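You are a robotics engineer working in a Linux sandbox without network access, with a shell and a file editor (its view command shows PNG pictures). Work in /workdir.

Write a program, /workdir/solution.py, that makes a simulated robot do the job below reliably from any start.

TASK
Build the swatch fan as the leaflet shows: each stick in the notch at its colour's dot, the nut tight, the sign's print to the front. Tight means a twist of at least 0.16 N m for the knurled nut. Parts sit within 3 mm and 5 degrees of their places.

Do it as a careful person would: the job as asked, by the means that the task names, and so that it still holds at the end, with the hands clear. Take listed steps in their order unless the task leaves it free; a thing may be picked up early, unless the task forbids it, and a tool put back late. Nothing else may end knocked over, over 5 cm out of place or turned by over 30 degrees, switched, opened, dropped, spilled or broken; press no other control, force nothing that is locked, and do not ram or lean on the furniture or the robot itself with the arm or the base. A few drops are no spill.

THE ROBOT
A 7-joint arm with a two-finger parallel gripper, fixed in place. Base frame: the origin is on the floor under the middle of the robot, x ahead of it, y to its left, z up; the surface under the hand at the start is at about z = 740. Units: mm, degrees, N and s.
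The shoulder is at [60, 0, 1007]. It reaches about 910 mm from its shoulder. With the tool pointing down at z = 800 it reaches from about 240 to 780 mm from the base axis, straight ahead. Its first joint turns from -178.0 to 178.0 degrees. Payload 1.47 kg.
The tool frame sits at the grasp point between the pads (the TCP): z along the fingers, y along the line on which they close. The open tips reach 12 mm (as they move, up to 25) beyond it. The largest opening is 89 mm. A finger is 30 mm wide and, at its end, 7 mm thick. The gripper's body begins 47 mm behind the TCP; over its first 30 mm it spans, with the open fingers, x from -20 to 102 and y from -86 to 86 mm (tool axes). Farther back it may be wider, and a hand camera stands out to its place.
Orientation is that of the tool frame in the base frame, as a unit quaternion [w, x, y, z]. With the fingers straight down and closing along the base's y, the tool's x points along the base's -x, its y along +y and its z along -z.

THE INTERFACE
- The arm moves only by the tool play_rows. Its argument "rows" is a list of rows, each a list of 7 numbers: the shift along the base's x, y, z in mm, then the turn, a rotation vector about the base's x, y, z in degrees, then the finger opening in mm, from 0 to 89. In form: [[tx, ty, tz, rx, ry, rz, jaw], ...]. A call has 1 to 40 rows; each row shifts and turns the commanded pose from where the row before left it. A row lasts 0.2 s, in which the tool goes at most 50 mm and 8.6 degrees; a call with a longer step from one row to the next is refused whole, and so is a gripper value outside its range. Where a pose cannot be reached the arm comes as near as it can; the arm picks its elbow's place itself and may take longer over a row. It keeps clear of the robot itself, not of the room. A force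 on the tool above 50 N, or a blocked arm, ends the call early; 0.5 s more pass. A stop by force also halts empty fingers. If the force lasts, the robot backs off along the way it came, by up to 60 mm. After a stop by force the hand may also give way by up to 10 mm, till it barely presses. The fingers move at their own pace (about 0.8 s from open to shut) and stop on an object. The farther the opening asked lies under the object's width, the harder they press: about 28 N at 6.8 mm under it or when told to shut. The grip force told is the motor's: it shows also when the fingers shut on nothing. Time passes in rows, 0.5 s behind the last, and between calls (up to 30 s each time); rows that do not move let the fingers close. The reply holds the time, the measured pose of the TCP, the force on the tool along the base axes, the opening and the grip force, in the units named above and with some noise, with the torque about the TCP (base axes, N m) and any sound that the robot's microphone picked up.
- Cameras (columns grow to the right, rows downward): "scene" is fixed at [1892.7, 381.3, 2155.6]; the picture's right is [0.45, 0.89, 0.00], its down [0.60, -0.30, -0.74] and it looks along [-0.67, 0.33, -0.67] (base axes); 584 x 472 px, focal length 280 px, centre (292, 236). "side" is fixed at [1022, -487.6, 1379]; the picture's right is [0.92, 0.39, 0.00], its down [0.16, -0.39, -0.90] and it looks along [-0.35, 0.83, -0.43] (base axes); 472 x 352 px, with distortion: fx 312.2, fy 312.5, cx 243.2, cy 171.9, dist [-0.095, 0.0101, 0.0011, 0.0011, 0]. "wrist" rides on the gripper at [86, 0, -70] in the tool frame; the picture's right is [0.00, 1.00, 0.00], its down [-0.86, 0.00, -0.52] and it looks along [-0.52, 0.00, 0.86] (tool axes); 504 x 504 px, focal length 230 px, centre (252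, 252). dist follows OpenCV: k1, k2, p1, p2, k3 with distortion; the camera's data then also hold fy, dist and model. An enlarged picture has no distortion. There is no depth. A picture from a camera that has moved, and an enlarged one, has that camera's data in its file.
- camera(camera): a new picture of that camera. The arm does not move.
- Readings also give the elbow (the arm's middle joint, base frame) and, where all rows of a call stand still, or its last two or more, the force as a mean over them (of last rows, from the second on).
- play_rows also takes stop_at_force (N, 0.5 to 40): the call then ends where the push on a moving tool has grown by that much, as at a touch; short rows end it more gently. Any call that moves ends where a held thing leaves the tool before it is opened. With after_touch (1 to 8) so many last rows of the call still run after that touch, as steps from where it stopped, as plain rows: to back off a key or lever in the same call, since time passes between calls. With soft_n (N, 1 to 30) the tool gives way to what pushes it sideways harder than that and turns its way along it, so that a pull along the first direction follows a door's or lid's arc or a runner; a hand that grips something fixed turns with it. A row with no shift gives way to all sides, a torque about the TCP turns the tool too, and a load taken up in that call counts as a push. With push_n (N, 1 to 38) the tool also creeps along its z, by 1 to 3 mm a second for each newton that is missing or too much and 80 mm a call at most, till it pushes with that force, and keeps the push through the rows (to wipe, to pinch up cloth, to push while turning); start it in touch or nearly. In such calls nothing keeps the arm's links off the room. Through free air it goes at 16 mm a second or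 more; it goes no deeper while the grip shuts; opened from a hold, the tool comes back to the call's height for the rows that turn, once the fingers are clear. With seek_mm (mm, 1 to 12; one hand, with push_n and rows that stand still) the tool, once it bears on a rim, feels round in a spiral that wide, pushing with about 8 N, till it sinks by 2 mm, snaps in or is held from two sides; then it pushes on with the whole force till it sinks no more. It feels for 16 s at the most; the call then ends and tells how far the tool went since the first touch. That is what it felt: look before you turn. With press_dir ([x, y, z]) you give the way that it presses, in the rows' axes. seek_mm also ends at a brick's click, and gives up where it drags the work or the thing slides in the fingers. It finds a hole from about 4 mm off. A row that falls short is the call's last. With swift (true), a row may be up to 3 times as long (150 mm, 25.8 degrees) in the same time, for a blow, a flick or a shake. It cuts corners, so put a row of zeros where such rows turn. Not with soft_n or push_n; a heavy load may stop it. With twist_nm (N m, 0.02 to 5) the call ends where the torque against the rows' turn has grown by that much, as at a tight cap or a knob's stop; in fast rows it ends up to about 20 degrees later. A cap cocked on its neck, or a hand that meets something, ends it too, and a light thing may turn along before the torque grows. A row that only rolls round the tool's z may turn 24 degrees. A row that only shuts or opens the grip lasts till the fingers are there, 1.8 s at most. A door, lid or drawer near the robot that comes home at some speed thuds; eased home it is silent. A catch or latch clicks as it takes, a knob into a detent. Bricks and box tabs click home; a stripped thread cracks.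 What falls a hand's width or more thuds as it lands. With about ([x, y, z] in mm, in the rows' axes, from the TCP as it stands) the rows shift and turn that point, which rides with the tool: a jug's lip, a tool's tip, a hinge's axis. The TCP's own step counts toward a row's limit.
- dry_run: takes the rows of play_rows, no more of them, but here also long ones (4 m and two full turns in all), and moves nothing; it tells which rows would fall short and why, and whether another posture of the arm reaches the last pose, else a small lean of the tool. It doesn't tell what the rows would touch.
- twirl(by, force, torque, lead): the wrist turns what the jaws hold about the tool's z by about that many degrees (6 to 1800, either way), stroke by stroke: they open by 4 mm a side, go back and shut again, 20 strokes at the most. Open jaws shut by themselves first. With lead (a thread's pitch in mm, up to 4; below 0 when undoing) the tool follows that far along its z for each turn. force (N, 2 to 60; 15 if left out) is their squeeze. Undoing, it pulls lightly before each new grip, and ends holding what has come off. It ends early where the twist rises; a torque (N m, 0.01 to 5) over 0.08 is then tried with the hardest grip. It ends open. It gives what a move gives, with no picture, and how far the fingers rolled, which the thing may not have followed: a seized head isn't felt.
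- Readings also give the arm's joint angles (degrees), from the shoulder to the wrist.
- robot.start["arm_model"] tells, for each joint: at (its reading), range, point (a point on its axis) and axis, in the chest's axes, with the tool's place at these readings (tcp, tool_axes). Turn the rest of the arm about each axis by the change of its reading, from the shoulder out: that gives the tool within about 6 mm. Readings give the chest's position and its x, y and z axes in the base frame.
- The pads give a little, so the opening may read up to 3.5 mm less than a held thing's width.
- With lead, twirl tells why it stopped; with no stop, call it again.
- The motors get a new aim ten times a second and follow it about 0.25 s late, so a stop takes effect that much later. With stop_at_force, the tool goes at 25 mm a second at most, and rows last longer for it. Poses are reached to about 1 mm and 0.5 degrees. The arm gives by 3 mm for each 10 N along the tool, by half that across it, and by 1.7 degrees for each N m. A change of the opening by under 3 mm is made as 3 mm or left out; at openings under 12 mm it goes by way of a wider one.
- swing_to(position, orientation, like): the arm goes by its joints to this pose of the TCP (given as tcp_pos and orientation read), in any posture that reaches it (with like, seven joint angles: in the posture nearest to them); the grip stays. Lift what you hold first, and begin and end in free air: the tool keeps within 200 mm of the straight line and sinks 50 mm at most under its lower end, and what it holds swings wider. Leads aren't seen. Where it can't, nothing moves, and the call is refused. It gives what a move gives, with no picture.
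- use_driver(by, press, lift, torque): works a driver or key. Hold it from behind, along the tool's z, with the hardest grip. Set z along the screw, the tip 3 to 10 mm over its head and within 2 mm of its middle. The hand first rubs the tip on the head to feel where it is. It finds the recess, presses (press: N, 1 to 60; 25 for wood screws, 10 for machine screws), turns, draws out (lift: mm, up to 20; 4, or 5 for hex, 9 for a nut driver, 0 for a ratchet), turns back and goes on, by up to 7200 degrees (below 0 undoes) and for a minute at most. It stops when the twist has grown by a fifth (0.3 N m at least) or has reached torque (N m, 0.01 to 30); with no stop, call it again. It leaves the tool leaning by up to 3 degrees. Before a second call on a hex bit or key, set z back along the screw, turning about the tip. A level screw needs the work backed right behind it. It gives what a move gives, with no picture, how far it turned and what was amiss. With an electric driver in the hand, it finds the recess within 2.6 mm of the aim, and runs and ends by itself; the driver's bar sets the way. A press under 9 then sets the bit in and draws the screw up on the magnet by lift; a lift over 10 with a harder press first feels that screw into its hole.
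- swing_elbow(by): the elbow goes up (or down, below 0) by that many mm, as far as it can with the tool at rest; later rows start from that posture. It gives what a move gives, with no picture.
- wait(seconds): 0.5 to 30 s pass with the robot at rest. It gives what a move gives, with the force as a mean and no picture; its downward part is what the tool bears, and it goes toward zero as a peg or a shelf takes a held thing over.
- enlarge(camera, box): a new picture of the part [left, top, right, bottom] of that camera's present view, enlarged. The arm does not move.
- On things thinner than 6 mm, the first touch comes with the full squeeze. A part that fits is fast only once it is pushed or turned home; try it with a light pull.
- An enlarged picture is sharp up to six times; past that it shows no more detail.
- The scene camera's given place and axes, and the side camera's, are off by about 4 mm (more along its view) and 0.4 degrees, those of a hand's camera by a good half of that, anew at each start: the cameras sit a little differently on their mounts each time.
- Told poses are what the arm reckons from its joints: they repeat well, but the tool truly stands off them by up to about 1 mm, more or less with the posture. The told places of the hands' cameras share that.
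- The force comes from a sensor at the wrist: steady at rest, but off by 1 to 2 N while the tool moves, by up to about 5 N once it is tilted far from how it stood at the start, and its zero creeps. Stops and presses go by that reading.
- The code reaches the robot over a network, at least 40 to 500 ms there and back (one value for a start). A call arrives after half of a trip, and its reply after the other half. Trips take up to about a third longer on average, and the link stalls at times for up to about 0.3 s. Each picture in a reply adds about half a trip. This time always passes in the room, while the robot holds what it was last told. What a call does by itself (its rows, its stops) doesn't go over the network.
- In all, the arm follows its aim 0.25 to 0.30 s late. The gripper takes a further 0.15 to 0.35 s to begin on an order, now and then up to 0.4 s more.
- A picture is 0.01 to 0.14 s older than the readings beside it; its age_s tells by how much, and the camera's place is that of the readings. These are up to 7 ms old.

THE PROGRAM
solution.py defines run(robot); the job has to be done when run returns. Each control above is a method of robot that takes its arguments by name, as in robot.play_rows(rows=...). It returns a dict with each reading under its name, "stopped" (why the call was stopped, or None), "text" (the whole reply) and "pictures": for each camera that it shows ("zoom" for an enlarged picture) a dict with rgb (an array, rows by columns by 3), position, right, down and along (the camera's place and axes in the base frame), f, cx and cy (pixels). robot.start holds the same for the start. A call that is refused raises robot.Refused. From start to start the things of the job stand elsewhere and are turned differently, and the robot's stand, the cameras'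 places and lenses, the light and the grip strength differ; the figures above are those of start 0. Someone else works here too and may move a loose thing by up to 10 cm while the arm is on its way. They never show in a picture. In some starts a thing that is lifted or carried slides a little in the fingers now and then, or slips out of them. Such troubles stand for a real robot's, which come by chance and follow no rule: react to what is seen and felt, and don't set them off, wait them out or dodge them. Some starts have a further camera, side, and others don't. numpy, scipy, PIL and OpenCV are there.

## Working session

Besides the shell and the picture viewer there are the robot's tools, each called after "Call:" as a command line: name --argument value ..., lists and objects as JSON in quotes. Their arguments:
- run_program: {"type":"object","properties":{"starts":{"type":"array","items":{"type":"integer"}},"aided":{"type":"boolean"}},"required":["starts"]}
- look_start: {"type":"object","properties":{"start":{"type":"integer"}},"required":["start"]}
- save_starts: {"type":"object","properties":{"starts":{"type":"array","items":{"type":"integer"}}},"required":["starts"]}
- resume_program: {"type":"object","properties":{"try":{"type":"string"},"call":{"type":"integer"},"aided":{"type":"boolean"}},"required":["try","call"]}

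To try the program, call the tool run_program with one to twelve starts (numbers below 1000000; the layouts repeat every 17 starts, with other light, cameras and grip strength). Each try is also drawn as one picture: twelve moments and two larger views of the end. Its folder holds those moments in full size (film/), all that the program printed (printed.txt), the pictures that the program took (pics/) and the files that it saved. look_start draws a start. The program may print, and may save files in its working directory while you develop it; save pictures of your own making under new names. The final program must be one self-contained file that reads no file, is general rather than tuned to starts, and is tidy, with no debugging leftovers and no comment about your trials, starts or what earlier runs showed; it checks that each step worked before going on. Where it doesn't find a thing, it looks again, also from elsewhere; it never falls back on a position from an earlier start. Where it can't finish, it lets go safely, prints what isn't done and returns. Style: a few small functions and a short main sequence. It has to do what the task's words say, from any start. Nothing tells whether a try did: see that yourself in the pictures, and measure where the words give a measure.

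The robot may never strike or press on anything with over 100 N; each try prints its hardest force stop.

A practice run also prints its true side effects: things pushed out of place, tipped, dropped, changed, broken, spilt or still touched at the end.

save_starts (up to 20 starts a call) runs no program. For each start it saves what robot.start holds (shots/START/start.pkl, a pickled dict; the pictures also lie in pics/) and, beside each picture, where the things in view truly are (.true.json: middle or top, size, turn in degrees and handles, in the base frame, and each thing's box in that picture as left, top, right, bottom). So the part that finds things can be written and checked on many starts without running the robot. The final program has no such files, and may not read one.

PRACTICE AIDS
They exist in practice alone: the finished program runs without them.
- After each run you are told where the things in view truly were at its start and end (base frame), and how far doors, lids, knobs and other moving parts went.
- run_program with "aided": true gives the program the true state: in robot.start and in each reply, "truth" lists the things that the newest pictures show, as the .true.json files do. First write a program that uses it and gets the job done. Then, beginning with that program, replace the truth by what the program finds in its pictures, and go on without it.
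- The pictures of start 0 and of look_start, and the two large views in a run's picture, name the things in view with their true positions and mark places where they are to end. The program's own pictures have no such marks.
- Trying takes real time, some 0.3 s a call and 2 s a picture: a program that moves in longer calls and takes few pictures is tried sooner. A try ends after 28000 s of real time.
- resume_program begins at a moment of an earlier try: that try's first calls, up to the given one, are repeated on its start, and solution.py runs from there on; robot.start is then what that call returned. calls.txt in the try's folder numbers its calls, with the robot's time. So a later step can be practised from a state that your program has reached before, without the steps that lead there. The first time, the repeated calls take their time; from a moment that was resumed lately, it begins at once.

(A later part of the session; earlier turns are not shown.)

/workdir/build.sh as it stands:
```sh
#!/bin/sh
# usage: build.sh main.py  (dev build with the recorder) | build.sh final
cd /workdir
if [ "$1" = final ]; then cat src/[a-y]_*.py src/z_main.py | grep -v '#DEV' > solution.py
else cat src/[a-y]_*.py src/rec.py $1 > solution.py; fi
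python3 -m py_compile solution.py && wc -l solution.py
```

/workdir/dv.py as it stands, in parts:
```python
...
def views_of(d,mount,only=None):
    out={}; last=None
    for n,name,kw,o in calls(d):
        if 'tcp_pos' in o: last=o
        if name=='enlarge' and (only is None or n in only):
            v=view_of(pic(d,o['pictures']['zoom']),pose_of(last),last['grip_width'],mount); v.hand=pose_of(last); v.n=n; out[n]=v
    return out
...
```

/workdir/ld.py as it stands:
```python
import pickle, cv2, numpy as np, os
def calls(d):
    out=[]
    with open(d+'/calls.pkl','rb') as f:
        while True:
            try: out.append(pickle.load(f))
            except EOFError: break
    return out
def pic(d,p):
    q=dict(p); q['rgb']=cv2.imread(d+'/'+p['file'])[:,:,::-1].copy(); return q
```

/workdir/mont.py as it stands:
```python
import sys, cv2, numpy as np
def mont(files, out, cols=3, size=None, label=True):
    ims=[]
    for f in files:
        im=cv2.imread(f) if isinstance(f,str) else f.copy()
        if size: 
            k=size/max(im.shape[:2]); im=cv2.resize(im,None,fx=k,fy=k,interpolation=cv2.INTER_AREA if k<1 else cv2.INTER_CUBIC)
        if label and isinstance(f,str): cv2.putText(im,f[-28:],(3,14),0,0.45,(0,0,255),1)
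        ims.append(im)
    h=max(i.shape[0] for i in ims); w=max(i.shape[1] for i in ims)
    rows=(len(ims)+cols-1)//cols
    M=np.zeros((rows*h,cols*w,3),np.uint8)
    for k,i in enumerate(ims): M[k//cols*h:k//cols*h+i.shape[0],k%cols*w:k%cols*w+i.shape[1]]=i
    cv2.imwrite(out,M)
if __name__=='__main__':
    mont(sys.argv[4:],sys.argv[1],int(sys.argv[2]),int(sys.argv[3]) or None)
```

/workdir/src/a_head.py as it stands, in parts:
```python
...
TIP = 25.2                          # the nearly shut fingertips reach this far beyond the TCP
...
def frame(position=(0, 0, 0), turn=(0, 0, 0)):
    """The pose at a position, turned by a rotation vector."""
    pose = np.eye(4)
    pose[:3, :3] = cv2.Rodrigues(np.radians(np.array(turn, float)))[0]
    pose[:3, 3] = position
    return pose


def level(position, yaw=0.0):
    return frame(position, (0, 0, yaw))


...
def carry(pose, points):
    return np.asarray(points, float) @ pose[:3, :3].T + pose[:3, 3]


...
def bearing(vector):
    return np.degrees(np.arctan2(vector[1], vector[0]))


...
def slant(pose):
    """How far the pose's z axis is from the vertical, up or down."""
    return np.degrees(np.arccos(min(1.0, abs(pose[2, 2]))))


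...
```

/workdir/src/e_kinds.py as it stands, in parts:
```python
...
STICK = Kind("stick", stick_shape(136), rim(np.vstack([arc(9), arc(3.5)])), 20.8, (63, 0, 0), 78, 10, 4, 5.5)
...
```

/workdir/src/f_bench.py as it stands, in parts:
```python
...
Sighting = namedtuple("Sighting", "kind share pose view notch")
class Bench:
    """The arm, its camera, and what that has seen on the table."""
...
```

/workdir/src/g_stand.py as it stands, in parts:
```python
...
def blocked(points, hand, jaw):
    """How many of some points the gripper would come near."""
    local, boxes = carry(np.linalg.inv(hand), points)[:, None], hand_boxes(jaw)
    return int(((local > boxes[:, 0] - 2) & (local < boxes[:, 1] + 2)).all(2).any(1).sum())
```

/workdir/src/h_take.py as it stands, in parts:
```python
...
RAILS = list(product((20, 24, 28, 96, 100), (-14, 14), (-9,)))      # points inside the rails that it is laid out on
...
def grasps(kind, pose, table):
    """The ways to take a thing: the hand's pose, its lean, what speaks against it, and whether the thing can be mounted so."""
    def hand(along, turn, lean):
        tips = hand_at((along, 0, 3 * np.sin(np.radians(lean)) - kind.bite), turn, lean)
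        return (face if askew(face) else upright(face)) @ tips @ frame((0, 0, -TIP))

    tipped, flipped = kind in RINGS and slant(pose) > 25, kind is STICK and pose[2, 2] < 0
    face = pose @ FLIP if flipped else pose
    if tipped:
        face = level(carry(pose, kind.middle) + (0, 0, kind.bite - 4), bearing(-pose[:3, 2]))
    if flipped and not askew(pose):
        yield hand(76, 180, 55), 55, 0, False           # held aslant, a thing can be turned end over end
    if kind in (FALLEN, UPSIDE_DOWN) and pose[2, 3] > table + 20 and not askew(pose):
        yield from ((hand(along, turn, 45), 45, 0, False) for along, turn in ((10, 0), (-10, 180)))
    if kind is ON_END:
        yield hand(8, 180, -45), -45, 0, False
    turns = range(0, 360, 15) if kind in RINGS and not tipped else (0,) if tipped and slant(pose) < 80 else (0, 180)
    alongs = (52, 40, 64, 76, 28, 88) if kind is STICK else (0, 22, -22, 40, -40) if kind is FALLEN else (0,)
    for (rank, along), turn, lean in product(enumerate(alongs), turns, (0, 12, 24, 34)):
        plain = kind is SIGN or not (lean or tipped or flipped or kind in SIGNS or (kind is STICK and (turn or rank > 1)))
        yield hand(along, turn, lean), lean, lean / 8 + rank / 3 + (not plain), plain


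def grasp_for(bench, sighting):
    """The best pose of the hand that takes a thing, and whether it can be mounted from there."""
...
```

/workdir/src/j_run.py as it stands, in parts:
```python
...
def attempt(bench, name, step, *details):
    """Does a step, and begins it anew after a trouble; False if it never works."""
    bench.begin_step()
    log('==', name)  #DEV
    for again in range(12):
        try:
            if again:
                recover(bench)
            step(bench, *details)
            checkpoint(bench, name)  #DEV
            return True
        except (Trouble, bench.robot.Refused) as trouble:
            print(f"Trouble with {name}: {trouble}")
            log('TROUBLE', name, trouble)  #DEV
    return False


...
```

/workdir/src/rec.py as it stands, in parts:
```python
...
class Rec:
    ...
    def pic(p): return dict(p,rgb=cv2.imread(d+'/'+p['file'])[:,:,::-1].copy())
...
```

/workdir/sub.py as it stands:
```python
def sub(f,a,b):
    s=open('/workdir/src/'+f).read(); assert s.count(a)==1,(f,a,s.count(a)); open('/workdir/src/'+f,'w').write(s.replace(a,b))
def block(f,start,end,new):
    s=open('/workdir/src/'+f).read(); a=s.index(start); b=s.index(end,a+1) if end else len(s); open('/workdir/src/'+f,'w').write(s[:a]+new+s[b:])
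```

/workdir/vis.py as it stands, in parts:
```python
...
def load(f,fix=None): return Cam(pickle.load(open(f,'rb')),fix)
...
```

```bash
cd /workdir; diff -r src src_old6 | head -40; cat t41.py | head -30
```

```text
diff -r src/h_take.py src_old6/h_take.py
6d5
< RAILS = list(product((20, 24, 28, 96, 100), (-14, 14), (-9,)))      # points inside the rails that it is laid out on
49,51c48
<     arm, kind, pose, options = bench.arm, sighting.kind, sighting.pose, []
<     racked = kind is STICK and on_rails(bench, pose)
<     solid = np.vstack([obstacles(bench)] + [carry(pose, RAILS)] * int(racked))
---
>     arm, kind, pose, stand, options = bench.arm, sighting.kind, sighting.pose, obstacles(bench), []
56c53
<         roll, hits = (bearing(hand[:3, 1]) - 90 - arm.outward(pose)) % 360 - 180, blocked(solid, hand, opening(kind))
---
>         roll, hits = (bearing(hand[:3, 1]) - 90 - arm.outward(pose)) % 360 - 180, blocked(stand, hand, opening(kind))
59c56
<         if kind not in STANDING and not racked:
---
>         if kind in (*RINGS, FALLEN) or (kind is STICK and not on_rails(bench, pose)):
223,224c220
<         strayed = kind is FALLEN or (kind is STICK and not on_rails(bench, pose))
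<         if strayed and len(bench.shunned) % 2 == 0 and apart(pose[:3, 3], bench.stand[:3, 3]) > 80:
---
>         if kind in (STICK, FALLEN) and len(bench.shunned) % 2 == 0 and apart(pose[:3, 3], bench.stand[:3, 3]) > 80:
from t34 import *
class B(Bench):
    def __init__(s,st,vs):
        s.table,s.stand,s.tints,s.fanned=st['table'],st['stand'],st['tints'],0
        s.views,s.sightings,s.misses,s.emptied=vs,{},defaultdict(list),[]; s.begin_step()
```

```bash
cd /workdir; cat > t54.py <<'EOF'
from dv import *
import types
d='runs/029_start90'; cs=calls(d); st=pickle.load(open(d+'/ck105.pkl','rb'))
start=dict(cs[0][3]); start['pictures']={k:pic(d,v) for k,v in start['pictures'].items()}
b=Bench(types.SimpleNamespace(start=start))
for k in ('mount','table','stand','tints','fanned'): setattr(b,k,st[k])
v=views_of(d,st['mount'],[109])[109]
for eye in ([687,112,760.7],[720,82,760.7],[753,51,760.7],[787.2,21.2,760.7],[821.1,-8.85,760.7],[850,-30,760.7]):
    pose=level(eye,47.7); b.shunned=[]; out=[]
    for i in range(3):
        hand,plain=grasp_for(b,Sighting(STICK,1,pose,v,2))
        if hand is None: break
        out.append((round((np.linalg.inv(pose)@hand@frame((0,0,TIP)))[0,3]),round(slant(hand)),round(bearing(hand[:3,1])-90-47.7)%360,plain)); b.shunned.append(hand)
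    print(eye,out)
pose=level((600,0,760.8),0)
print([(round((np.linalg.inv(pose)@h@frame((0,0,TIP)))[0,3]),l,round(bearing(h[:3,1])-90)%360) for h,l,c,p in grasps(STICK,pose,740) if blocked(carry(pose,RAILS),h,22)])
EOF
python3 t54.py
```

```text
[687, 112, 760.7] [(52, 0, 0, True), (40, 0, 0, True), (64, 0, 0, False)]
[720, 82, 760.7] [(52, 0, 0, True), (40, 0, 0, True), (28, 0, 0, False)]
[753, 51, 760.7] [(52, 12, 180, False), (64, 12, 180, False), (76, 12, 180, False)]
[787.2, 21.2, 760.7] [(28, 12, 180, False), (52, 24, 180, False), (64, 24, 180, False)]
[821.1, -8.85, 760.7] [(52, 34, 180, False), (64, 34, 180, False), (76, 34, 180, False)]
[850, -30, 760.7] []
[(40, 12, 180), (40, 24, 180), (40, 34, 180), (28, 24, 180), (28, 34, 180), (88, 12, 0), (88, 24, 0), (88, 34, 0)]
```

```bash
cd /workdir; python3 - <<'EOF'
from sub import *
sub('h_take.py','(0, 12, 24, 34)','(0, 12, 24, 34, 45)')
EOF
sed -i 's/\[850,-30,760.7\]/[835,-20,760.7],[850,-30,760.7],[865,-30,760.7],[880,-30,760.7],[900,-30,760.7]/' t54.py; python3 t54.py; for r in runs/*start5 runs/*start22 runs/*start39 runs/*start56 runs/*start90; do echo $r $(grep -h "^sight stick" $r/log.txt 2>/dev/null | sed -E 's/.*array\(\[ *([-0-9.]+) *, *([-0-9.]+).*/\1 \2/' | awk '{d=sqrt(($1-60)^2+$2^2); if(d>m){m=d;x=$1;y=$2}} END{print m,x,y}'); done
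```

```text
[687, 112, 760.7] [(52, 0, 0, True), (40, 0, 0, True), (64, 0, 0, False)]
[720, 82, 760.7] [(52, 0, 0, True), (40, 0, 0, True), (28, 0, 0, False)]
[753, 51, 760.7] [(52, 12, 180, False), (64, 12, 180, False), (76, 12, 180, False)]
[787.2, 21.2, 760.7] [(28, 12, 180, False), (52, 24, 180, False), (64, 24, 180, False)]
[821.1, -8.85, 760.7] [(52, 34, 180, False), (64, 34, 180, False), (76, 34, 180, False)]
[835, -20, 760.7] [(52, 34, 180, False), (64, 45, 180, False), (52, 34, 180, False)]
[850, -30, 760.7] [(52, 45, 180, False), (52, 45, 180, False), (40, 45, 180, False)]
[865, -30, 760.7] []
[880, -30, 760.7] []
[900, -30, 760.7] []
[(40, 12, 180), (40, 24, 180), (40, 34, 180), (40, 45, 180), (28, 24, 180), (28, 34, 180), (28, 45, 180), (88, 12, 0), (88, 24, 0), (88, 34, 0), (88, 45, 0)]
runs/009_start5
runs/014_start22 760.587 820.54 -8.46
runs/017_start39 761.131 821.07 -9.66
runs/021_start56 760.749 820.7 -8.6
runs/029_start90 761.171 821.12 -8.85
```

```bash
cd /workdir; ls shots | tr '\n' ' '; python3 - <<'EOF'
import pickle,glob,json,numpy as np
rows=[]
for d in sorted(glob.glob('shots/*'),key=lambda s:int(s.split('/')[1])):
    s=pickle.load(open(d+'/start.pkl','rb')); n=int(d.split('/')[1])
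    ch=np.array(s['chest position']); sh=ch+np.array(s['arm_model']['point'][0])@np.array(s['chest axes'])
    th={}
    for f in glob.glob(d+'/pics/*.true.json'):
        t=json.load(open(f)); t=t if isinstance(t,list) else t.get('things',[])
        for x in t: th[x['name']]=x
    far=max(((np.linalg.norm((np.array(x.get('middle') or x.get('top'))-sh)[:2]),k) for k,x in th.items() if any(w in k for w in('stick','nut','washer','collar','disc','sign'))),default=None)
    rows.append((n%17,n,sh.round().tolist(),round(far[0]),far[1]))
for r in sorted(rows): print(*r)
EOF
```

```text
0 1 10 11 12 13 14 15 16 2 3 4 5 6 7 8 9 Traceback (most recent call last):
  File "<stdin>", line 10, in <module>
  File "<stdin>", line 10, in <genexpr>
TypeError: unsupported operand type(s) for -: 'NoneType' and 'float'
```

```bash
cd /workdir; python3 - <<'EOF'
from sub import *
sub('j_run.py','''        except (Trouble, bench.robot.Refused) as trouble:
            print(f"Trouble with {name}''','''        except (Trouble, bench.robot.Refused, ValueError, cv2.error) as trouble:
            print(f"Trouble with {name}''')
EOF
cat > tidy.py <<'EOF'
import ast,re,collections
s=open('solution.py').read(); t=ast.parse(s)
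loads=collections.Counter(n.id for n in ast.walk(t) if isinstance(n,ast.Name) and isinstance(n.ctx,ast.Load))
attrs=collections.Counter(n.attr for n in ast.walk(t) if isinstance(n,ast.Attribute) and isinstance(n.ctx,ast.Load))
for n in t.body:
    names=[]
    if isinstance(n,(ast.FunctionDef,ast.ClassDef)): names=[n.name]
    if isinstance(n,ast.Assign): names=[x.id for y in n.targets for x in ast.walk(y) if isinstance(x,ast.Name)]
    if isinstance(n,(ast.Import,ast.ImportFrom)): names=[a.asname or a.name for a in n.names]
    for k in names:
        if not loads[k]: print('unused global',k)
    if isinstance(n,ast.ClassDef):
        for m in n.body:
            if isinstance(m,ast.FunctionDef) and not attrs[m.name] and not m.name.startswith('__'): print('unused method',m.name)
for n in ast.walk(t):
    if isinstance(n,ast.Attribute) and isinstance(n.ctx,ast.Store) and not attrs[n.attr]: print('unused attr',n.attr)
    if isinstance(n,ast.FunctionDef):
        st={x.id for x in ast.walk(n) if isinstance(x,ast.Name) and isinstance(x.ctx,ast.Store)}|{a.arg for a in n.args.args}
        ld={x.id for x in ast.walk(n) if isinstance(x,ast.Name) and isinstance(x.ctx,ast.Load)}
        for k in st-ld-{'_','self'}: print('unused local',n.name,k)
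import builtins
defined={x.id for x in ast.walk(t) if isinstance(x,ast.Name) and isinstance(x.ctx,ast.Store)}|{x.name for x in ast.walk(t) if isinstance(x,(ast.FunctionDef,ast.ClassDef,ast.ExceptHandler))}|{x.arg for x in ast.walk(t) if isinstance(x,ast.arg)}|{a.asname or a.name for x in ast.walk(t) if isinstance(x,(ast.Import,ast.ImportFrom)) for a in x.names}|set(dir(builtins))
print('undefined',set(loads)-defined)
print('longest functions',sorted(((n.end_lineno-n.lineno+1,n.name) for n in ast.walk(t) if isinstance(n,ast.FunctionDef)),reverse=True)[:6])
print('longest line',max(map(len,s.split('\n'))))
for i,l in enumerate(s.split('\n'),1):
    if re.search(r'(?<![\w.])log\(|DEV|truth|open\(|trial|practice|debug',l): print(i,l)
EOF
./build.sh final; python3 tidy.py; cp -r src src_old7; cp solution.py final_030.py
```

```text
1351 solution.py
unused global run
undefined set()
longest functions [(34, 'fit'), (31, 'take'), (30, 'matches'), (25, 'sight'), (25, 'locate'), (24, 'measure_stand')]
longest line 150
```

Call:
run_program --starts '[102,103,104,105,106,107,108,109,110,111,112,113]'

```text
start 102: the program ran to its end; ended at 1131 s after 452 calls; force stops 0; side effects: none; picture: runs/030_start102/film.png
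truly, at the start (base frame, mm): swatch fan stand middle [490.0, 317.0, 787.0], turned -49.0 degrees; white swatch stick middle [663.0, 169.0, 760.0], turned -38.0 degrees; beige swatch stick middle [271.0, 579.0, 760.0], turned -45.0 degrees; yellow swatch stick middle [769.0, 86.0, 760.0], turned -38.0 degrees; orange swatch stick middle [335.0, 516.0, 760.0], turned -45.0 degrees; red swatch stick middle [734.0, 114.0, 760.0], turned -38.0 degrees; pink swatch stick middle [207.0, 642.0, 760.0], turned -45.0 degrees; purple swatch stick middle [367.0, 484.0, 760.0], turned -45.0 degrees; blue swatch stick middle [805.0, 59.0, 760.0], turned -38.0 degrees; teal swatch stick middle [239.0, 611.0, 760.0], turned -45.0 degrees; green swatch stick middle [627.0, 197.0, 760.0], turned -38.0 degrees; brown swatch stick middle [303.0, 547.0, 760.0], turned -45.0 degrees; black swatch stick middle [698.0, 142.0, 760.0], turned -38.0 degrees; cover disc middle [210.0, 485.0, 759.0], turned -45.0 degrees; shade sign middle [680.0, 17.0, 765.0], turned -38.0 degrees; knurled nut middle [590.0, 88.0, 755.0], turned -38.0 degrees
truly, at the end (base frame, mm): swatch fan stand middle [489.0, 316.0, 787.0], turned -49.0 degrees; spacer collar middle [478.0, 306.0, 760.0], turned 6.0 degrees; white swatch stick middle [446.0, 361.0, 769.0], turned 31.0 degrees; beige swatch stick middle [461.0, 367.0, 773.0], turned 16.0 degrees; yellow swatch stick middle [476.0, 370.0, 777.0], turned 2.0 degrees; orange swatch stick middle [492.0, 368.0, 781.0], turned -13.0 degrees; red swatch stick middle [508.0, 362.0, 785.0], turned -27.0 degrees; pink swatch stick middle [521.0, 354.0, 790.0], turned -42.0 degrees; purple swatch stick middle [532.0, 343.0, 794.0], turned -56.0 degrees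; blue swatch stick middle [539.0, 328.0, 798.0], turned -71.0 degrees; teal swatch stick middle [542.0, 312.0, 802.0], turned -86.0 degrees; green swatch stick middle [541.0, 296.0, 806.0], turned -100.0 degrees; brown swatch stick middle [536.0, 281.0, 810.0], turned -114.0 degrees; black swatch stick middle [528.0, 267.0, 814.0], turned -129.0 degrees; cover disc middle [479.0, 306.0, 816.0], turned -149.0 degrees; shade sign middle [433.0, 267.0, 771.0], turned -49.0 degrees
The swatch fan is built.

start 103: the program ran to its end; ended at 1238 s after 469 calls; force stops 0; side effects: none; picture: runs/030_start103/film.png
truly, at the start (base frame, mm): swatch fan stand middle [482.0, 333.0, 787.0], turned -49.0 degrees; white swatch stick middle [652.0, 144.0, 760.0], turned -25.0 degrees; beige swatch stick middle [273.0, 549.0, 760.0], turned -48.0 degrees; yellow swatch stick middle [774.0, 87.0, 760.0], turned -25.0 degrees; orange swatch stick middle [333.0, 482.0, 760.0], turned -48.0 degrees; red swatch stick middle [733.0, 106.0, 760.0], turned -25.0 degrees; pink swatch stick middle [212.0, 615.0, 760.0], turned -48.0 degrees; purple swatch stick middle [363.0, 448.0, 760.0], turned -48.0 degrees; blue swatch stick middle [815.0, 68.0, 760.0], turned -25.0 degrees; teal swatch stick middle [243.0, 582.0, 760.0], turned -48.0 degrees; green swatch stick middle [611.0, 164.0, 760.0], turned -25.0 degrees; brown swatch stick middle [303.0, 515.0, 760.0], turned -48.0 degrees; black swatch stick middle [693.0, 125.0, 760.0], turned -25.0 degrees; cover disc middle [207.0, 458.0, 759.0], turned -48.0 degrees; shade sign middle [703.0, 0.0, 765.0], turned -25.0 degrees; knurled nut middle [599.0, 49.0, 755.0], turned -25.0 degrees
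truly, at the end (base frame, mm): swatch fan stand middle [481.0, 333.0, 787.0], turned -49.0 degrees; spacer collar middle [471.0, 323.0, 760.0], turned -35.0 degrees; white swatch stick middle [438.0, 378.0, 769.0], turned 31.0 degrees; beige swatch stick middle [453.0, 385.0, 773.0], turned 17.0 degrees; yellow swatch stick middle [468.0, 388.0, 777.0], turned 2.0 degrees; orange swatch stick middle [484.0, 386.0, 781.0], turned -12.0 degrees; red swatch stick middle [500.0, 380.0, 785.0], turned -27.0 degrees; pink swatch stick middle [513.0, 371.0, 790.0], turned -42.0 degrees; purple swatch stick middle [523.0, 359.0, 794.0], turned -56.0 degrees; blue swatch stick middle [531.0, 344.0, 798.0], turned -71.0 degrees; teal swatch stick middle [535.0, 328.0, 802.0], turned -85.0 degrees; green swatch stick middle [534.0, 312.0, 806.0], turned -100.0 degrees; brown swatch stick middle [529.0, 297.0, 810.0], turned -114.0 degrees; black swatch stick middle [521.0, 284.0, 814.0], turned -129.0 degrees; cover disc middle [471.0, 323.0, 816.0], turned -152.0 degrees; shade sign middle [425.0, 284.0, 771.0], turned -49.0 degrees
The swatch fan is built.

start 104: the program ran to its end; ended at 971 s after 451 calls; force stops 0; side effects: none; picture: runs/030_start104/film.png
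truly, at the start (base frame, mm): swatch fan stand middle [498.0, 363.0, 787.0], turned 58.0 degrees; spacer collar middle [162.0, 490.0, 746.0], turned -49.0 degrees; white swatch stick middle [647.0, 210.0, 760.0], turned -32.0 degrees; beige swatch stick middle [289.0, 604.0, 760.0], turned -48.0 degrees; yellow swatch stick middle [761.0, 138.0, 760.0], turned -32.0 degrees; orange swatch stick middle [349.0, 537.0, 760.0], turned -48.0 degrees; red swatch stick middle [723.0, 162.0, 760.0], turned -32.0 degrees; pink swatch stick middle [229.0, 671.0, 760.0], turned -48.0 degrees; purple swatch stick middle [379.0, 504.0, 760.0], turned -48.0 degrees; blue swatch stick middle [800.0, 114.0, 760.0], turned -32.0 degrees; teal swatch stick middle [259.0, 638.0, 760.0], turned -48.0 degrees; green swatch stick middle [609.0, 234.0, 760.0], turned -32.0 degrees; brown swatch stick middle [319.0, 571.0, 760.0], turned -48.0 degrees; black swatch stick middle [685.0, 186.0, 760.0], turned -32.0 degrees; cover disc middle [222.0, 514.0, 759.0], turned -48.0 degrees; steel washer middle [276.0, 455.0, 761.0], turned -48.0 degrees
truly, at the end (base frame, mm): swatch fan stand middle [498.0, 363.0, 787.0], turned 58.0 degrees; spacer collar middle [510.0, 356.0, 760.0], turned -128.0 degrees; white swatch stick middle [469.0, 308.0, 769.0], turned 138.0 degrees; beige swatch stick middle [457.0, 320.0, 773.0], turned 124.0 degrees; yellow swatch stick middle [450.0, 334.0, 777.0], turned 109.0 degrees; orange swatch stick middle [447.0, 350.0, 781.0], turned 95.0 degrees; red swatch stick middle [448.0, 366.0, 785.0], turned 80.0 degrees; pink swatch stick middle [452.0, 381.0, 790.0], turned 66.0 degrees; purple swatch stick middle [461.0, 395.0, 794.0], turned 51.0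 degrees; blue swatch stick middle [473.0, 406.0, 798.0], turned 36.0 degrees; teal swatch stick middle [486.0, 414.0, 802.0], turned 22.0 degrees; green swatch stick middle [502.0, 419.0, 806.0], turned 7.0 degrees; brown swatch stick middle [519.0, 419.0, 810.0], turned -7.0 degrees; black swatch stick middle [534.0, 414.0, 814.0], turned -22.0 degrees; cover disc middle [510.0, 355.0, 816.0], turned 54.0 degrees; shade sign middle [561.0, 324.0, 771.0], turned 58.0 degrees
The swatch fan is built.

start 105: the program ran to its end; ended at 1237 s after 470 calls; force stops 0; side effects: none; picture: runs/030_start105/film.png
truly, at the start (base frame, mm): swatch fan stand middle [429.0, 326.0, 787.0], turned -50.0 degrees; white swatch stick middle [620.0, 190.0, 760.0], turned -49.0 degrees; beige swatch stick middle [228.0, 554.0, 760.0], turned -44.0 degrees; yellow swatch stick middle [709.0, 89.0, 760.0], turned -49.0 degrees; orange swatch stick middle [292.0, 491.0, 760.0], turned -44.0 degrees; red swatch stick middle [680.0, 122.0, 760.0], turned -49.0 degrees; pink swatch stick middle [163.0, 617.0, 760.0], turned -44.0 degrees; purple swatch stick middle [325.0, 460.0, 760.0], turned -44.0 degrees; blue swatch stick middle [739.0, 55.0, 760.0], turned -49.0 degrees; teal swatch stick middle [196.0, 585.0, 760.0], turned -44.0 degrees; green swatch stick middle [590.0, 224.0, 760.0], turned -49.0 degrees; brown swatch stick middle [260.0, 523.0, 760.0], turned -44.0 degrees; black swatch stick middle [650.0, 156.0, 760.0], turned -49.0 degrees; cover disc middle [168.0, 460.0, 759.0], turned -44.0 degrees; shade sign middle [609.0, 37.0, 765.0], turned -49.0 degrees; knurled nut middle [513.0, 118.0, 755.0], turned -46.0 degrees
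truly, at the end (base frame, mm): swatch fan stand middle [428.0, 326.0, 787.0], turned -50.0 degrees; spacer collar middle [418.0, 317.0, 760.0], turned 141.0 degrees; white swatch stick middle [386.0, 372.0, 769.0], turned 30.0 degrees; beige swatch stick middle [401.0, 378.0, 773.0], turned 16.0 degrees; yellow swatch stick middle [416.0, 381.0, 777.0], turned 1.0 degrees; orange swatch stick middle [433.0, 378.0, 781.0], turned -14.0 degrees; red swatch stick middle [447.0, 373.0, 785.0], turned -28.0 degrees; pink swatch stick middle [461.0, 364.0, 790.0], turned -43.0 degrees; purple swatch stick middle [471.0, 352.0, 794.0], turned -57.0 degrees; blue swatch stick middle [478.0, 337.0, 798.0], turned -72.0 degrees; teal swatch stick middle [481.0, 322.0, 802.0], turned -86.0 degrees; green swatch stick middle [480.0, 305.0, 806.0], turned -101.0 degrees; brown swatch stick middle [475.0, 290.0, 810.0], turned -115.0 degrees; black swatch stick middle [466.0, 276.0, 814.0], turned -130.0 degrees; cover disc middle [418.0, 317.0, 816.0], turned -149.0 degrees; shade sign middle [372.0, 278.0, 771.0], turned -50.0 degrees
The swatch fan is built.

start 106: the program ran to its end; ended at 1081 s after 450 calls; force stops 0; side effects: none; picture: runs/030_start106/film.png
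truly, at the start (base frame, mm): swatch fan stand middle [449.0, 24.0, 787.0], turned -87.0 degrees; spacer collar middle [351.0, 310.0, 746.0], turned 150.0 degrees; white swatch stick middle [544.0, -209.0, 760.0], turned -95.0 degrees; beige swatch stick middle [512.0, 373.0, 760.0], turned -89.0 degrees; yellow swatch stick middle [532.0, -343.0, 760.0], turned -95.0 degrees; orange swatch stick middle [514.0, 283.0, 760.0], turned -89.0 degrees; red swatch stick middle [536.0, -298.0, 760.0], turned -95.0 degrees; pink swatch stick middle [510.0, 463.0, 760.0], turned -89.0 degrees; purple swatch stick middle [514.0, 238.0, 760.0], turned -89.0 degrees; blue swatch stick middle [528.0, -388.0, 760.0], turned -95.0 degrees; teal swatch stick middle [511.0, 418.0, 760.0], turned -89.0 degrees; green swatch stick middle [548.0, -164.0, 760.0], turned -95.0 degrees; brown swatch stick middle [513.0, 328.0, 760.0], turned -89.0 degrees; black swatch stick middle [540.0, -254.0, 760.0], turned -95.0 degrees; cover disc middle [403.0, 349.0, 759.0], turned -89.0 degrees; steel washer middle [404.0, 269.0, 761.0], turned -89.0 degrees
truly, at the end (base frame, mm): swatch fan stand middle [448.0, 25.0, 787.0], turned -87.0 degrees; spacer collar middle [435.0, 24.0, 760.0], turned 59.0 degrees; white swatch stick middle [442.0, 87.0, 769.0], turned -7.0 degrees; beige swatch stick middle [457.0, 83.0, 773.0], turned -22.0 degrees; yellow swatch stick middle [472.0, 76.0, 777.0], turned -36.0 degrees; orange swatch stick middle [483.0, 64.0, 781.0], turned -51.0 degrees; red swatch stick middle [492.0, 51.0, 785.0], turned -66.0 degrees; pink swatch stick middle [496.0, 35.0, 790.0], turned -80.0 degrees; purple swatch stick middle [497.0, 19.0, 794.0], turned -95.0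 degrees; blue swatch stick middle [494.0, 3.0, 798.0], turned -109.0 degrees; teal swatch stick middle [487.0, -11.0, 802.0], turned -124.0 degrees; green swatch stick middle [477.0, -23.0, 806.0], turned -138.0 degrees; brown swatch stick middle [464.0, -32.0, 810.0], turned -153.0 degrees; black swatch stick middle [448.0, -38.0, 814.0], turned -167.0 degrees; cover disc middle [434.0, 24.0, 816.0], turned -172.0 degrees; shade sign middle [374.0, 22.0, 771.0], turned -87.0 degrees
The swatch fan is built.

start 107: the program ran to its end; ended at 1188 s after 534 calls; force stops 0; side effects: none; picture: runs/030_start107/film.png
truly, at the start (base frame, mm): swatch fan stand middle [528.0, 294.0, 787.0], turned 26.0 degrees; spacer collar middle [184.0, 553.0, 746.0], turned 140.0 degrees; white swatch stick middle [730.0, 159.0, 760.0], turned -42.0 degrees; beige swatch stick middle [371.0, 567.0, 760.0], turned -44.0 degrees; yellow swatch stick middle [830.0, 68.0, 760.0], turned -42.0 degrees; orange swatch stick middle [436.0, 505.0, 760.0], turned -44.0 degrees; red swatch stick middle [797.0, 98.0, 760.0], turned -42.0 degrees; pink swatch stick middle [306.0, 630.0, 760.0], turned -44.0 degrees; purple swatch stick middle [468.0, 474.0, 760.0], turned -44.0 degrees; blue swatch stick middle [864.0, 38.0, 760.0], turned -42.0 degrees; teal swatch stick middle [339.0, 599.0, 760.0], turned -44.0 degrees; green swatch stick middle [696.0, 189.0, 760.0], turned -42.0 degrees; brown swatch stick middle [404.0, 536.0, 760.0], turned -44.0 degrees; black swatch stick middle [763.0, 129.0, 760.0], turned -42.0 degrees; cover disc middle [311.0, 473.0, 759.0], turned -44.0 degrees; steel washer middle [369.0, 418.0, 761.0], turned -44.0 degrees
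truly, at the end (base frame, mm): swatch fan stand middle [528.0, 294.0, 787.0], turned 26.0 degrees; spacer collar middle [535.0, 282.0, 760.0], turned -176.0 degrees; white swatch stick middle [473.0, 263.0, 769.0], turned 106.0 degrees; beige swatch stick middle [470.0, 279.0, 773.0], turned 92.0 degrees; yellow swatch stick middle [473.0, 295.0, 777.0], turned 77.0 degrees; orange swatch stick middle [478.0, 310.0, 781.0], turned 63.0 degrees; red swatch stick middle [487.0, 323.0, 785.0], turned 48.0 degrees; pink swatch stick middle [499.0, 334.0, 790.0], turned 34.0 degrees; purple swatch stick middle [514.0, 341.0, 794.0], turned 19.0 degrees; blue swatch stick middle [529.0, 344.0, 798.0], turned 4.0 degrees; teal swatch stick middle [545.0, 343.0, 802.0], turned -10.0 degrees; green swatch stick middle [560.0, 339.0, 806.0], turned -25.0 degrees; brown swatch stick middle [574.0, 330.0, 810.0], turned -39.0 degrees; black swatch stick middle [585.0, 318.0, 814.0], turned -54.0 degrees; cover disc middle [534.0, 281.0, 816.0], turned 56.0 degrees; shade sign middle [560.0, 228.0, 771.0], turned 26.0 degrees
Trouble with the black stick: it does not go down to its place
The swatch fan is built.

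start 108: the program ran to its end; ended at 1136 s after 429 calls; force stops 0; side effects: none; picture: runs/030_start108/film.png
truly, at the start (base frame, mm): swatch fan stand middle [417.0, 311.0, 787.0], turned 135.0 degrees; white swatch stick middle [603.0, 178.0, 760.0], turned -40.0 degrees; beige swatch stick middle [248.0, 565.0, 760.0], turned -41.0 degrees; yellow swatch stick middle [706.0, 91.0, 760.0], turned -40.0 degrees; orange swatch stick middle [317.0, 506.0, 760.0], turned -41.0 degrees; red swatch stick middle [672.0, 120.0, 760.0], turned -40.0 degrees; pink swatch stick middle [180.0, 624.0, 760.0], turned -41.0 degrees; purple swatch stick middle [351.0, 477.0, 760.0], turned -41.0 degrees; blue swatch stick middle [740.0, 61.0, 760.0], turned -40.0 degrees; teal swatch stick middle [214.0, 594.0, 760.0], turned -41.0 degrees; green swatch stick middle [569.0, 207.0, 760.0], turned -40.0 degrees; brown swatch stick middle [283.0, 535.0, 760.0], turned -41.0 degrees; black swatch stick middle [637.0, 149.0, 760.0], turned -40.0 degrees; cover disc middle [194.0, 467.0, 759.0], turned -41.0 degrees; shade sign middle [614.0, 25.0, 765.0], turned -40.0 degrees; knurled nut middle [526.0, 99.0, 755.0], turned -40.0 degrees
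truly, at the end (base frame, mm): swatch fan stand middle [416.0, 311.0, 787.0], turned 135.0 degrees; spacer collar middle [426.0, 321.0, 760.0], turned 24.0 degrees; white swatch stick middle [463.0, 269.0, 769.0], turned -144.0 degrees; beige swatch stick middle [449.0, 261.0, 773.0], turned -159.0 degrees; yellow swatch stick middle [434.0, 258.0, 777.0], turned -174.0 degrees; orange swatch stick middle [417.0, 258.0, 781.0], turned 172.0 degrees; red swatch stick middle [402.0, 263.0, 785.0], turned 157.0 degrees; pink swatch stick middle [388.0, 271.0, 790.0], turned 143.0 degrees; purple swatch stick middle [376.0, 283.0, 794.0], turned 128.0 degrees; blue swatch stick middle [368.0, 296.0, 798.0], turned 114.0 degrees; teal swatch stick middle [364.0, 312.0, 802.0], turned 99.0 degrees; green swatch stick middle [363.0, 328.0, 806.0], turned 84.0 degrees; brown swatch stick middle [367.0, 343.0, 810.0], turned 70.0 degrees; black swatch stick middle [374.0, 358.0, 814.0], turned 56.0 degrees; cover disc middle [427.0, 321.0, 816.0], turned -40.0 degrees; shade sign middle [467.0, 364.0, 771.0], turned 135.0 degrees
The swatch fan is built.

start 109: the program ran to its end; ended at 1018 s after 466 calls; force stops 0; side effects: none; picture: runs/030_start109/film.png
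truly, at the start (base frame, mm): swatch fan stand middle [475.0, -28.0, 787.0], turned -13.0 degrees; spacer collar middle [348.0, 207.0, 751.0], turned 23.0 degrees; white swatch stick middle [492.0, -262.0, 760.0], turned -94.0 degrees; beige swatch stick middle [492.0, 286.0, 760.0], turned -86.0 degrees; yellow swatch stick middle [484.0, -396.0, 760.0], turned -94.0 degrees; orange swatch stick middle [498.0, 196.0, 760.0], turned -86.0 degrees; red swatch stick middle [486.0, -352.0, 760.0], turned -94.0 degrees; pink swatch stick middle [487.0, 376.0, 760.0], turned -86.0 degrees; purple swatch stick middle [500.0, 151.0, 760.0], turned -86.0 degrees; blue swatch stick middle [481.0, -441.0, 760.0], turned -94.0 degrees; teal swatch stick middle [489.0, 331.0, 760.0], turned -86.0 degrees; green swatch stick middle [495.0, -217.0, 760.0], turned -94.0 degrees; brown swatch stick middle [495.0, 241.0, 760.0], turned -86.0 degrees; black swatch stick middle [489.0, -307.0, 760.0], turned -94.0 degrees; cover disc middle [384.0, 257.0, 759.0], turned -86.0 degrees; steel washer middle [389.0, 177.0, 761.0], turned -86.0 degrees
truly, at the end (base frame, mm): swatch fan stand middle [475.0, -28.0, 787.0], turned -13.0 degrees; spacer collar middle [471.0, -42.0, 760.0], turned -32.0 degrees; white swatch stick middle [413.0, -18.0, 769.0], turned 68.0 degrees; beige swatch stick middle [421.0, -4.0, 773.0], turned 53.0 degrees; yellow swatch stick middle [432.0, 8.0, 777.0], turned 38.0 degrees; orange swatch stick middle [445.0, 16.0, 781.0], turned 24.0 degrees; red swatch stick middle [461.0, 20.0, 785.0], turned 9.0 degrees; pink swatch stick middle [477.0, 21.0, 790.0], turned -5.0 degrees; purple swatch stick middle [493.0, 17.0, 794.0], turned -20.0 degrees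; blue swatch stick middle [508.0, 10.0, 798.0], turned -34.0 degrees; teal swatch stick middle [520.0, -1.0, 802.0], turned -49.0 degrees; green swatch stick middle [528.0, -14.0, 806.0], turned -63.0 degrees; brown swatch stick middle [533.0, -29.0, 810.0], turned -78.0 degrees; black swatch stick middle [535.0, -45.0, 814.0], turned -92.0 degrees; cover disc middle [471.0, -42.0, 816.0], turned 175.0 degrees; shade sign middle [458.0, -101.0, 771.0], turned -12.0 degrees
The swatch fan is built.

start 110: the program ran to its end; ended at 2016 s after 830 calls; force stops 0; side effects: none; picture: runs/030_start110/film.png
truly, at the start (base frame, mm): swatch fan stand middle [418.0, 338.0, 787.0], turned -51.0 degrees; spacer collar middle [130.0, 515.0, 746.0], turned -25.0 degrees; white swatch stick middle [650.0, 220.0, 760.0], turned -59.0 degrees; beige swatch stick middle [259.0, 603.0, 760.0], turned -45.0 degrees; yellow swatch stick middle [720.0, 104.0, 760.0], turned -59.0 degrees; orange swatch stick middle [323.0, 539.0, 760.0], turned -45.0 degrees; red swatch stick middle [697.0, 143.0, 760.0], turned -59.0 degrees; pink swatch stick middle [196.0, 666.0, 760.0], turned -45.0 degrees; purple swatch stick middle [355.0, 507.0, 760.0], turned -45.0 degrees; blue swatch stick middle [744.0, 66.0, 760.0], turned -59.0 degrees; teal swatch stick middle [227.0, 634.0, 760.0], turned -45.0 degrees; green swatch stick middle [627.0, 259.0, 760.0], turned -59.0 degrees; brown swatch stick middle [291.0, 571.0, 760.0], turned -45.0 degrees; black swatch stick middle [674.0, 182.0, 760.0], turned -59.0 degrees; cover disc middle [198.0, 509.0, 759.0], turned -45.0 degrees; shade sign middle [612.0, 71.0, 765.0], turned -59.0 degrees
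truly, at the end (base frame, mm): swatch fan stand middle [418.0, 336.0, 787.0], turned -50.0 degrees; spacer collar middle [408.0, 327.0, 760.0], turned 53.0 degrees; white swatch stick middle [377.0, 382.0, 769.0], turned 30.0 degrees; beige swatch stick middle [392.0, 387.0, 773.0], turned 15.0 degrees; yellow swatch stick middle [408.0, 390.0, 777.0], turned 1.0 degrees; orange swatch stick middle [423.0, 388.0, 781.0], turned -14.0 degrees; red swatch stick middle [438.0, 382.0, 785.0], turned -28.0 degrees; pink swatch stick middle [451.0, 373.0, 790.0], turned -43.0 degrees; purple swatch stick middle [461.0, 360.0, 794.0], turned -58.0 degrees; blue swatch stick middle [468.0, 346.0, 798.0], turned -72.0 degrees; teal swatch stick middle [471.0, 330.0, 802.0], turned -87.0 degrees; green swatch stick middle [470.0, 314.0, 806.0], turned -101.0 degrees; brown swatch stick middle [465.0, 299.0, 810.0], turned -116.0 degrees; black swatch stick middle [457.0, 286.0, 814.0], turned -130.0 degrees; cover disc middle [407.0, 326.0, 816.0], turned 23.0 degrees; steel washer middle [407.0, 327.0, 819.0], turned -136.0 degrees
Trouble with the collar: the held thing left the tool; the commanded pose is now the measured one
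Trouble with the sign: the held thing left the tool; the commanded pose is now the measured one
Trouble with the sign: something is in the fingers' way
Trouble with the sign: something is in the fingers' way
Trouble with the sign: something is in the fingers' way
Trouble with the sign: something is in the fingers' way
Trouble with the sign: something is in the fingers' way
Trouble with the sign: something is in the fingers' way
Trouble with the sign: something is in the fingers' way
Trouble with the sign: something is in the fingers' way
Trouble with the sign: something is in the fingers' way
Trouble with the sign: something is in the fingers' way
Trouble with the sign: something is in the fingers' way
Not done: the sign

start 111: the program ran to its end; ended at 1023 s after 428 calls; force stops 0; side effects: none; picture: runs/030_start111/film.png
truly, at the start (base frame, mm): swatch fan stand middle [448.0, -110.0, 787.0], turned -94.0 degrees; spacer collar middle [402.0, 294.0, 754.0], turned -73.0 degrees; white swatch stick middle [503.0, -342.0, 760.0], turned -93.0 degrees; beige swatch stick middle [531.0, 217.0, 760.0], turned -93.0 degrees; yellow swatch stick middle [495.0, -477.0, 760.0], turned -93.0 degrees; orange swatch stick middle [527.0, 127.0, 760.0], turned -93.0 degrees; red swatch stick middle [498.0, -432.0, 760.0], turned -93.0 degrees; pink swatch stick middle [535.0, 307.0, 760.0], turned -93.0 degrees; purple swatch stick middle [525.0, 82.0, 760.0], turned -93.0 degrees; blue swatch stick middle [492.0, -522.0, 760.0], turned -93.0 degrees; teal swatch stick middle [533.0, 262.0, 760.0], turned -93.0 degrees; green swatch stick middle [506.0, -297.0, 760.0], turned -93.0 degrees; brown swatch stick middle [529.0, 172.0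, 760.0], turned -93.0 degrees; black swatch stick middle [501.0, -387.0, 760.0], turned -93.0 degrees; cover disc middle [420.0, 199.0, 759.0], turned -93.0 degrees; shade sign middle [388.0, -443.0, 765.0], turned -93.0 degrees
truly, at the end (base frame, mm): swatch fan stand middle [447.0, -109.0, 787.0], turned -95.0 degrees; spacer collar middle [433.0, -108.0, 760.0], turned 128.0 degrees; white swatch stick middle [449.0, -46.0, 769.0], turned -15.0 degrees; beige swatch stick middle [463.0, -53.0, 773.0], turned -29.0 degrees; yellow swatch stick middle [477.0, -62.0, 777.0], turned -43.0 degrees; orange swatch stick middle [486.0, -74.0, 781.0], turned -58.0 degrees; red swatch stick middle [493.0, -89.0, 785.0], turned -73.0 degrees; pink swatch stick middle [496.0, -105.0, 790.0], turned -87.0 degrees; purple swatch stick middle [495.0, -121.0, 794.0], turned -102.0 degrees; blue swatch stick middle [490.0, -136.0, 798.0], turned -116.0 degrees; teal swatch stick middle [481.0, -149.0, 802.0], turned -131.0 degrees; green swatch stick middle [469.0, -160.0, 806.0], turned -146.0 degrees; brown swatch stick middle [455.0, -167.0, 810.0], turned -160.0 degrees; black swatch stick middle [439.0, -171.0, 814.0], turned -175.0 degrees; cover disc middle [433.0, -108.0, 816.0], turned 140.0 degrees; shade sign middle [373.0, -103.0, 771.0], turned -95.0 degrees
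The swatch fan is built.

start 112: the program ran to its end; ended at 958 s after 423 calls; force stops 0; side effects: none; picture: runs/030_start112/film.png
truly, at the start (base frame, mm): swatch fan stand middle [354.0, 324.0, 787.0], turned 70.0 degrees; spacer collar middle [-10.0, 579.0, 746.0], turned 110.0 degrees; white swatch stick middle [565.0, 212.0, 760.0], turned -40.0 degrees; beige swatch stick middle [202.0, 630.0, 760.0], turned -45.0 degrees; yellow swatch stick middle [669.0, 126.0, 760.0], turned -40.0 degrees; orange swatch stick middle [266.0, 567.0, 760.0], turned -45.0 degrees; red swatch stick middle [634.0, 154.0, 760.0], turned -40.0 degrees; pink swatch stick middle [138.0, 694.0, 760.0], turned -45.0 degrees; purple swatch stick middle [298.0, 535.0, 760.0], turned -45.0 degrees; blue swatch stick middle [703.0, 97.0, 760.0], turned -40.0 degrees; teal swatch stick middle [170.0, 662.0, 760.0], turned -45.0 degrees; green swatch stick middle [531.0, 241.0, 760.0], turned -40.0 degrees; brown swatch stick middle [234.0, 599.0, 760.0], turned -45.0 degrees; black swatch stick middle [600.0, 183.0, 760.0], turned -40.0 degrees; cover disc middle [141.0, 537.0, 759.0], turned -45.0 degrees; steel washer middle [198.0, 480.0, 761.0], turned -45.0 degrees
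truly, at the end (base frame, mm): swatch fan stand middle [354.0, 323.0, 787.0], turned 70.0 degrees; spacer collar middle [367.0, 318.0, 760.0], turned -104.0 degrees; white swatch stick middle [335.0, 263.0, 769.0], turned 150.0 degrees; beige swatch stick middle [323.0, 273.0, 773.0], turned 135.0 degrees; yellow swatch stick middle [312.0, 285.0, 777.0], turned 121.0 degrees; orange swatch stick middle [306.0, 300.0, 781.0], turned 106.0 degrees; red swatch stick middle [304.0, 316.0, 785.0], turned 92.0 degrees; pink swatch stick middle [305.0, 333.0, 790.0], turned 77.0 degrees; purple swatch stick middle [310.0, 347.0, 794.0], turned 62.0 degrees; blue swatch stick middle [320.0, 361.0, 798.0], turned 48.0 degrees; teal swatch stick middle [333.0, 371.0, 802.0], turned 33.0 degrees; green swatch stick middle [346.0, 379.0, 806.0], turned 19.0 degrees; brown swatch stick middle [362.0, 381.0, 810.0], turned 4.0 degrees; black swatch stick middle [378.0, 380.0, 814.0], turned -10.0 degrees; cover disc middle [367.0, 318.0, 816.0], turned 87.0 degrees; shade sign middle [423.0, 297.0, 771.0], turned 69.0 degrees
The swatch fan is built.

start 113: the program ran to its end; ended at 953 s after 425 calls; force stops 0; side effects: none; picture: runs/030_start113/film.png
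truly, at the start (base frame, mm): swatch fan stand middle [386.0, 329.0, 787.0], turned -139.0 degrees; white swatch stick middle [573.0, 217.0, 760.0], turned -32.0 degrees; beige swatch stick middle [200.0, 605.0, 760.0], turned -49.0 degrees; yellow swatch stick middle [687.0, 144.0, 760.0], turned -32.0 degrees; orange swatch stick middle [260.0, 537.0, 760.0], turned -49.0 degrees; red swatch stick middle [649.0, 168.0, 760.0], turned -32.0 degrees; pink swatch stick middle [141.0, 672.0, 760.0], turned -49.0 degrees; purple swatch stick middle [290.0, 503.0, 760.0], turned -49.0 degrees; blue swatch stick middle [725.0, 120.0, 760.0], turned -32.0 degrees; teal swatch stick middle [171.0, 638.0, 760.0], turned -49.0 degrees; green swatch stick middle [535.0, 241.0, 760.0], turned -32.0 degrees; brown swatch stick middle [230.0, 571.0, 760.0], turned -49.0 degrees; black swatch stick middle [611.0, 193.0, 760.0], turned -32.0 degrees; cover disc middle [133.0, 515.0, 759.0], turned -49.0 degrees; steel washer middle [186.0, 455.0, 761.0], turned -49.0 degrees; shade sign middle [605.0, 67.0, 765.0], turned -32.0 degrees
truly, at the end (base frame, mm): swatch fan stand middle [386.0, 330.0, 787.0], turned -138.0 degrees; spacer collar middle [376.0, 340.0, 760.0], turned -154.0 degrees; white swatch stick middle [431.0, 373.0, 769.0], turned -58.0 degrees; beige swatch stick middle [437.0, 358.0, 773.0], turned -73.0 degrees; yellow swatch stick middle [439.0, 343.0, 777.0], turned -87.0 degrees; orange swatch stick middle [438.0, 326.0, 781.0], turned -102.0 degrees; red swatch stick middle [434.0, 312.0, 785.0], turned -116.0 degrees; pink swatch stick middle [424.0, 299.0, 790.0], turned -131.0 degrees; purple swatch stick middle [412.0, 287.0, 794.0], turned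 -146.0 degrees; blue swatch stick middle [398.0, 281.0, 798.0], turned -160.0 degrees; teal swatch stick middle [382.0, 277.0, 802.0], turned -175.0 degrees; green swatch stick middle [366.0, 278.0, 806.0], turned 171.0 degrees; brown swatch stick middle [352.0, 282.0, 810.0], turned 156.0 degrees; black swatch stick middle [337.0, 290.0, 814.0], turned 142.0 degrees; cover disc middle [376.0, 340.0, 816.0], turned -126.0 degrees; shade sign middle [336.0, 385.0, 771.0], turned -138.0 degrees
The swatch fan is built.
```

View /workdir/runs/030_start110/film.png

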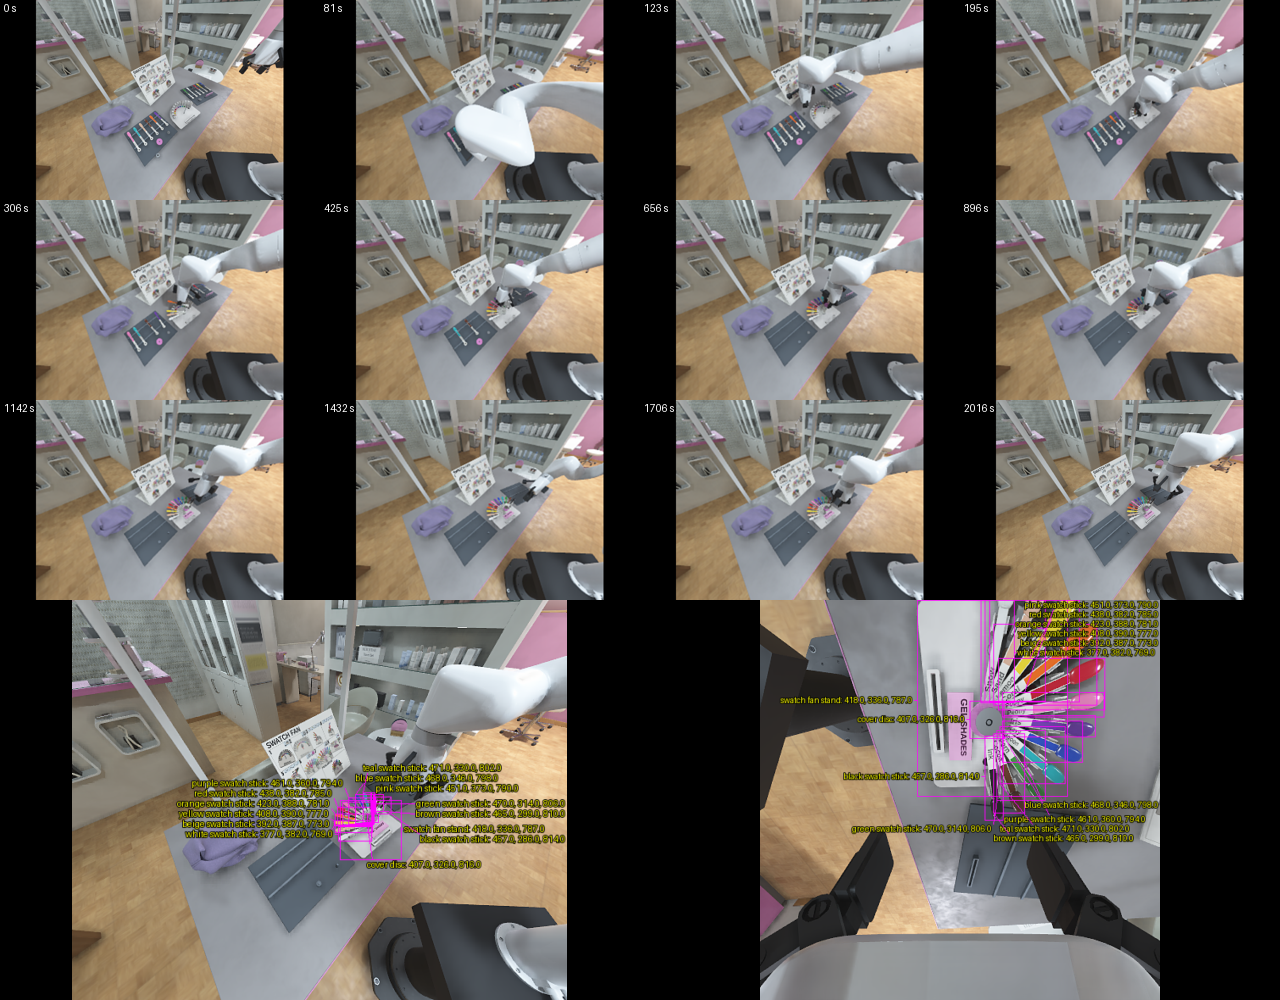

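```bash
cd /workdir; ls runs/030_start110; ls runs/030_start110/pics | tail -5; ls runs/030_start110/pics | wc -l; grep -n "left the tool" runs/030_start110/calls.txt | cut -c1-300; head -5 runs/030_start110/calls.txt | cut -c1-300
```

```text
calls.txt
film
film.png
pics
printed.txt
solution.py
874_zoom.png
881_zoom.json
881_zoom.png
883_zoom.json
883_zoom.png
414
1 2.0 s play_rows
2 5.9 s swing_to
3 6.0 s enlarge
4 6.2 s enlarge
5 8.1 s swing_to
```

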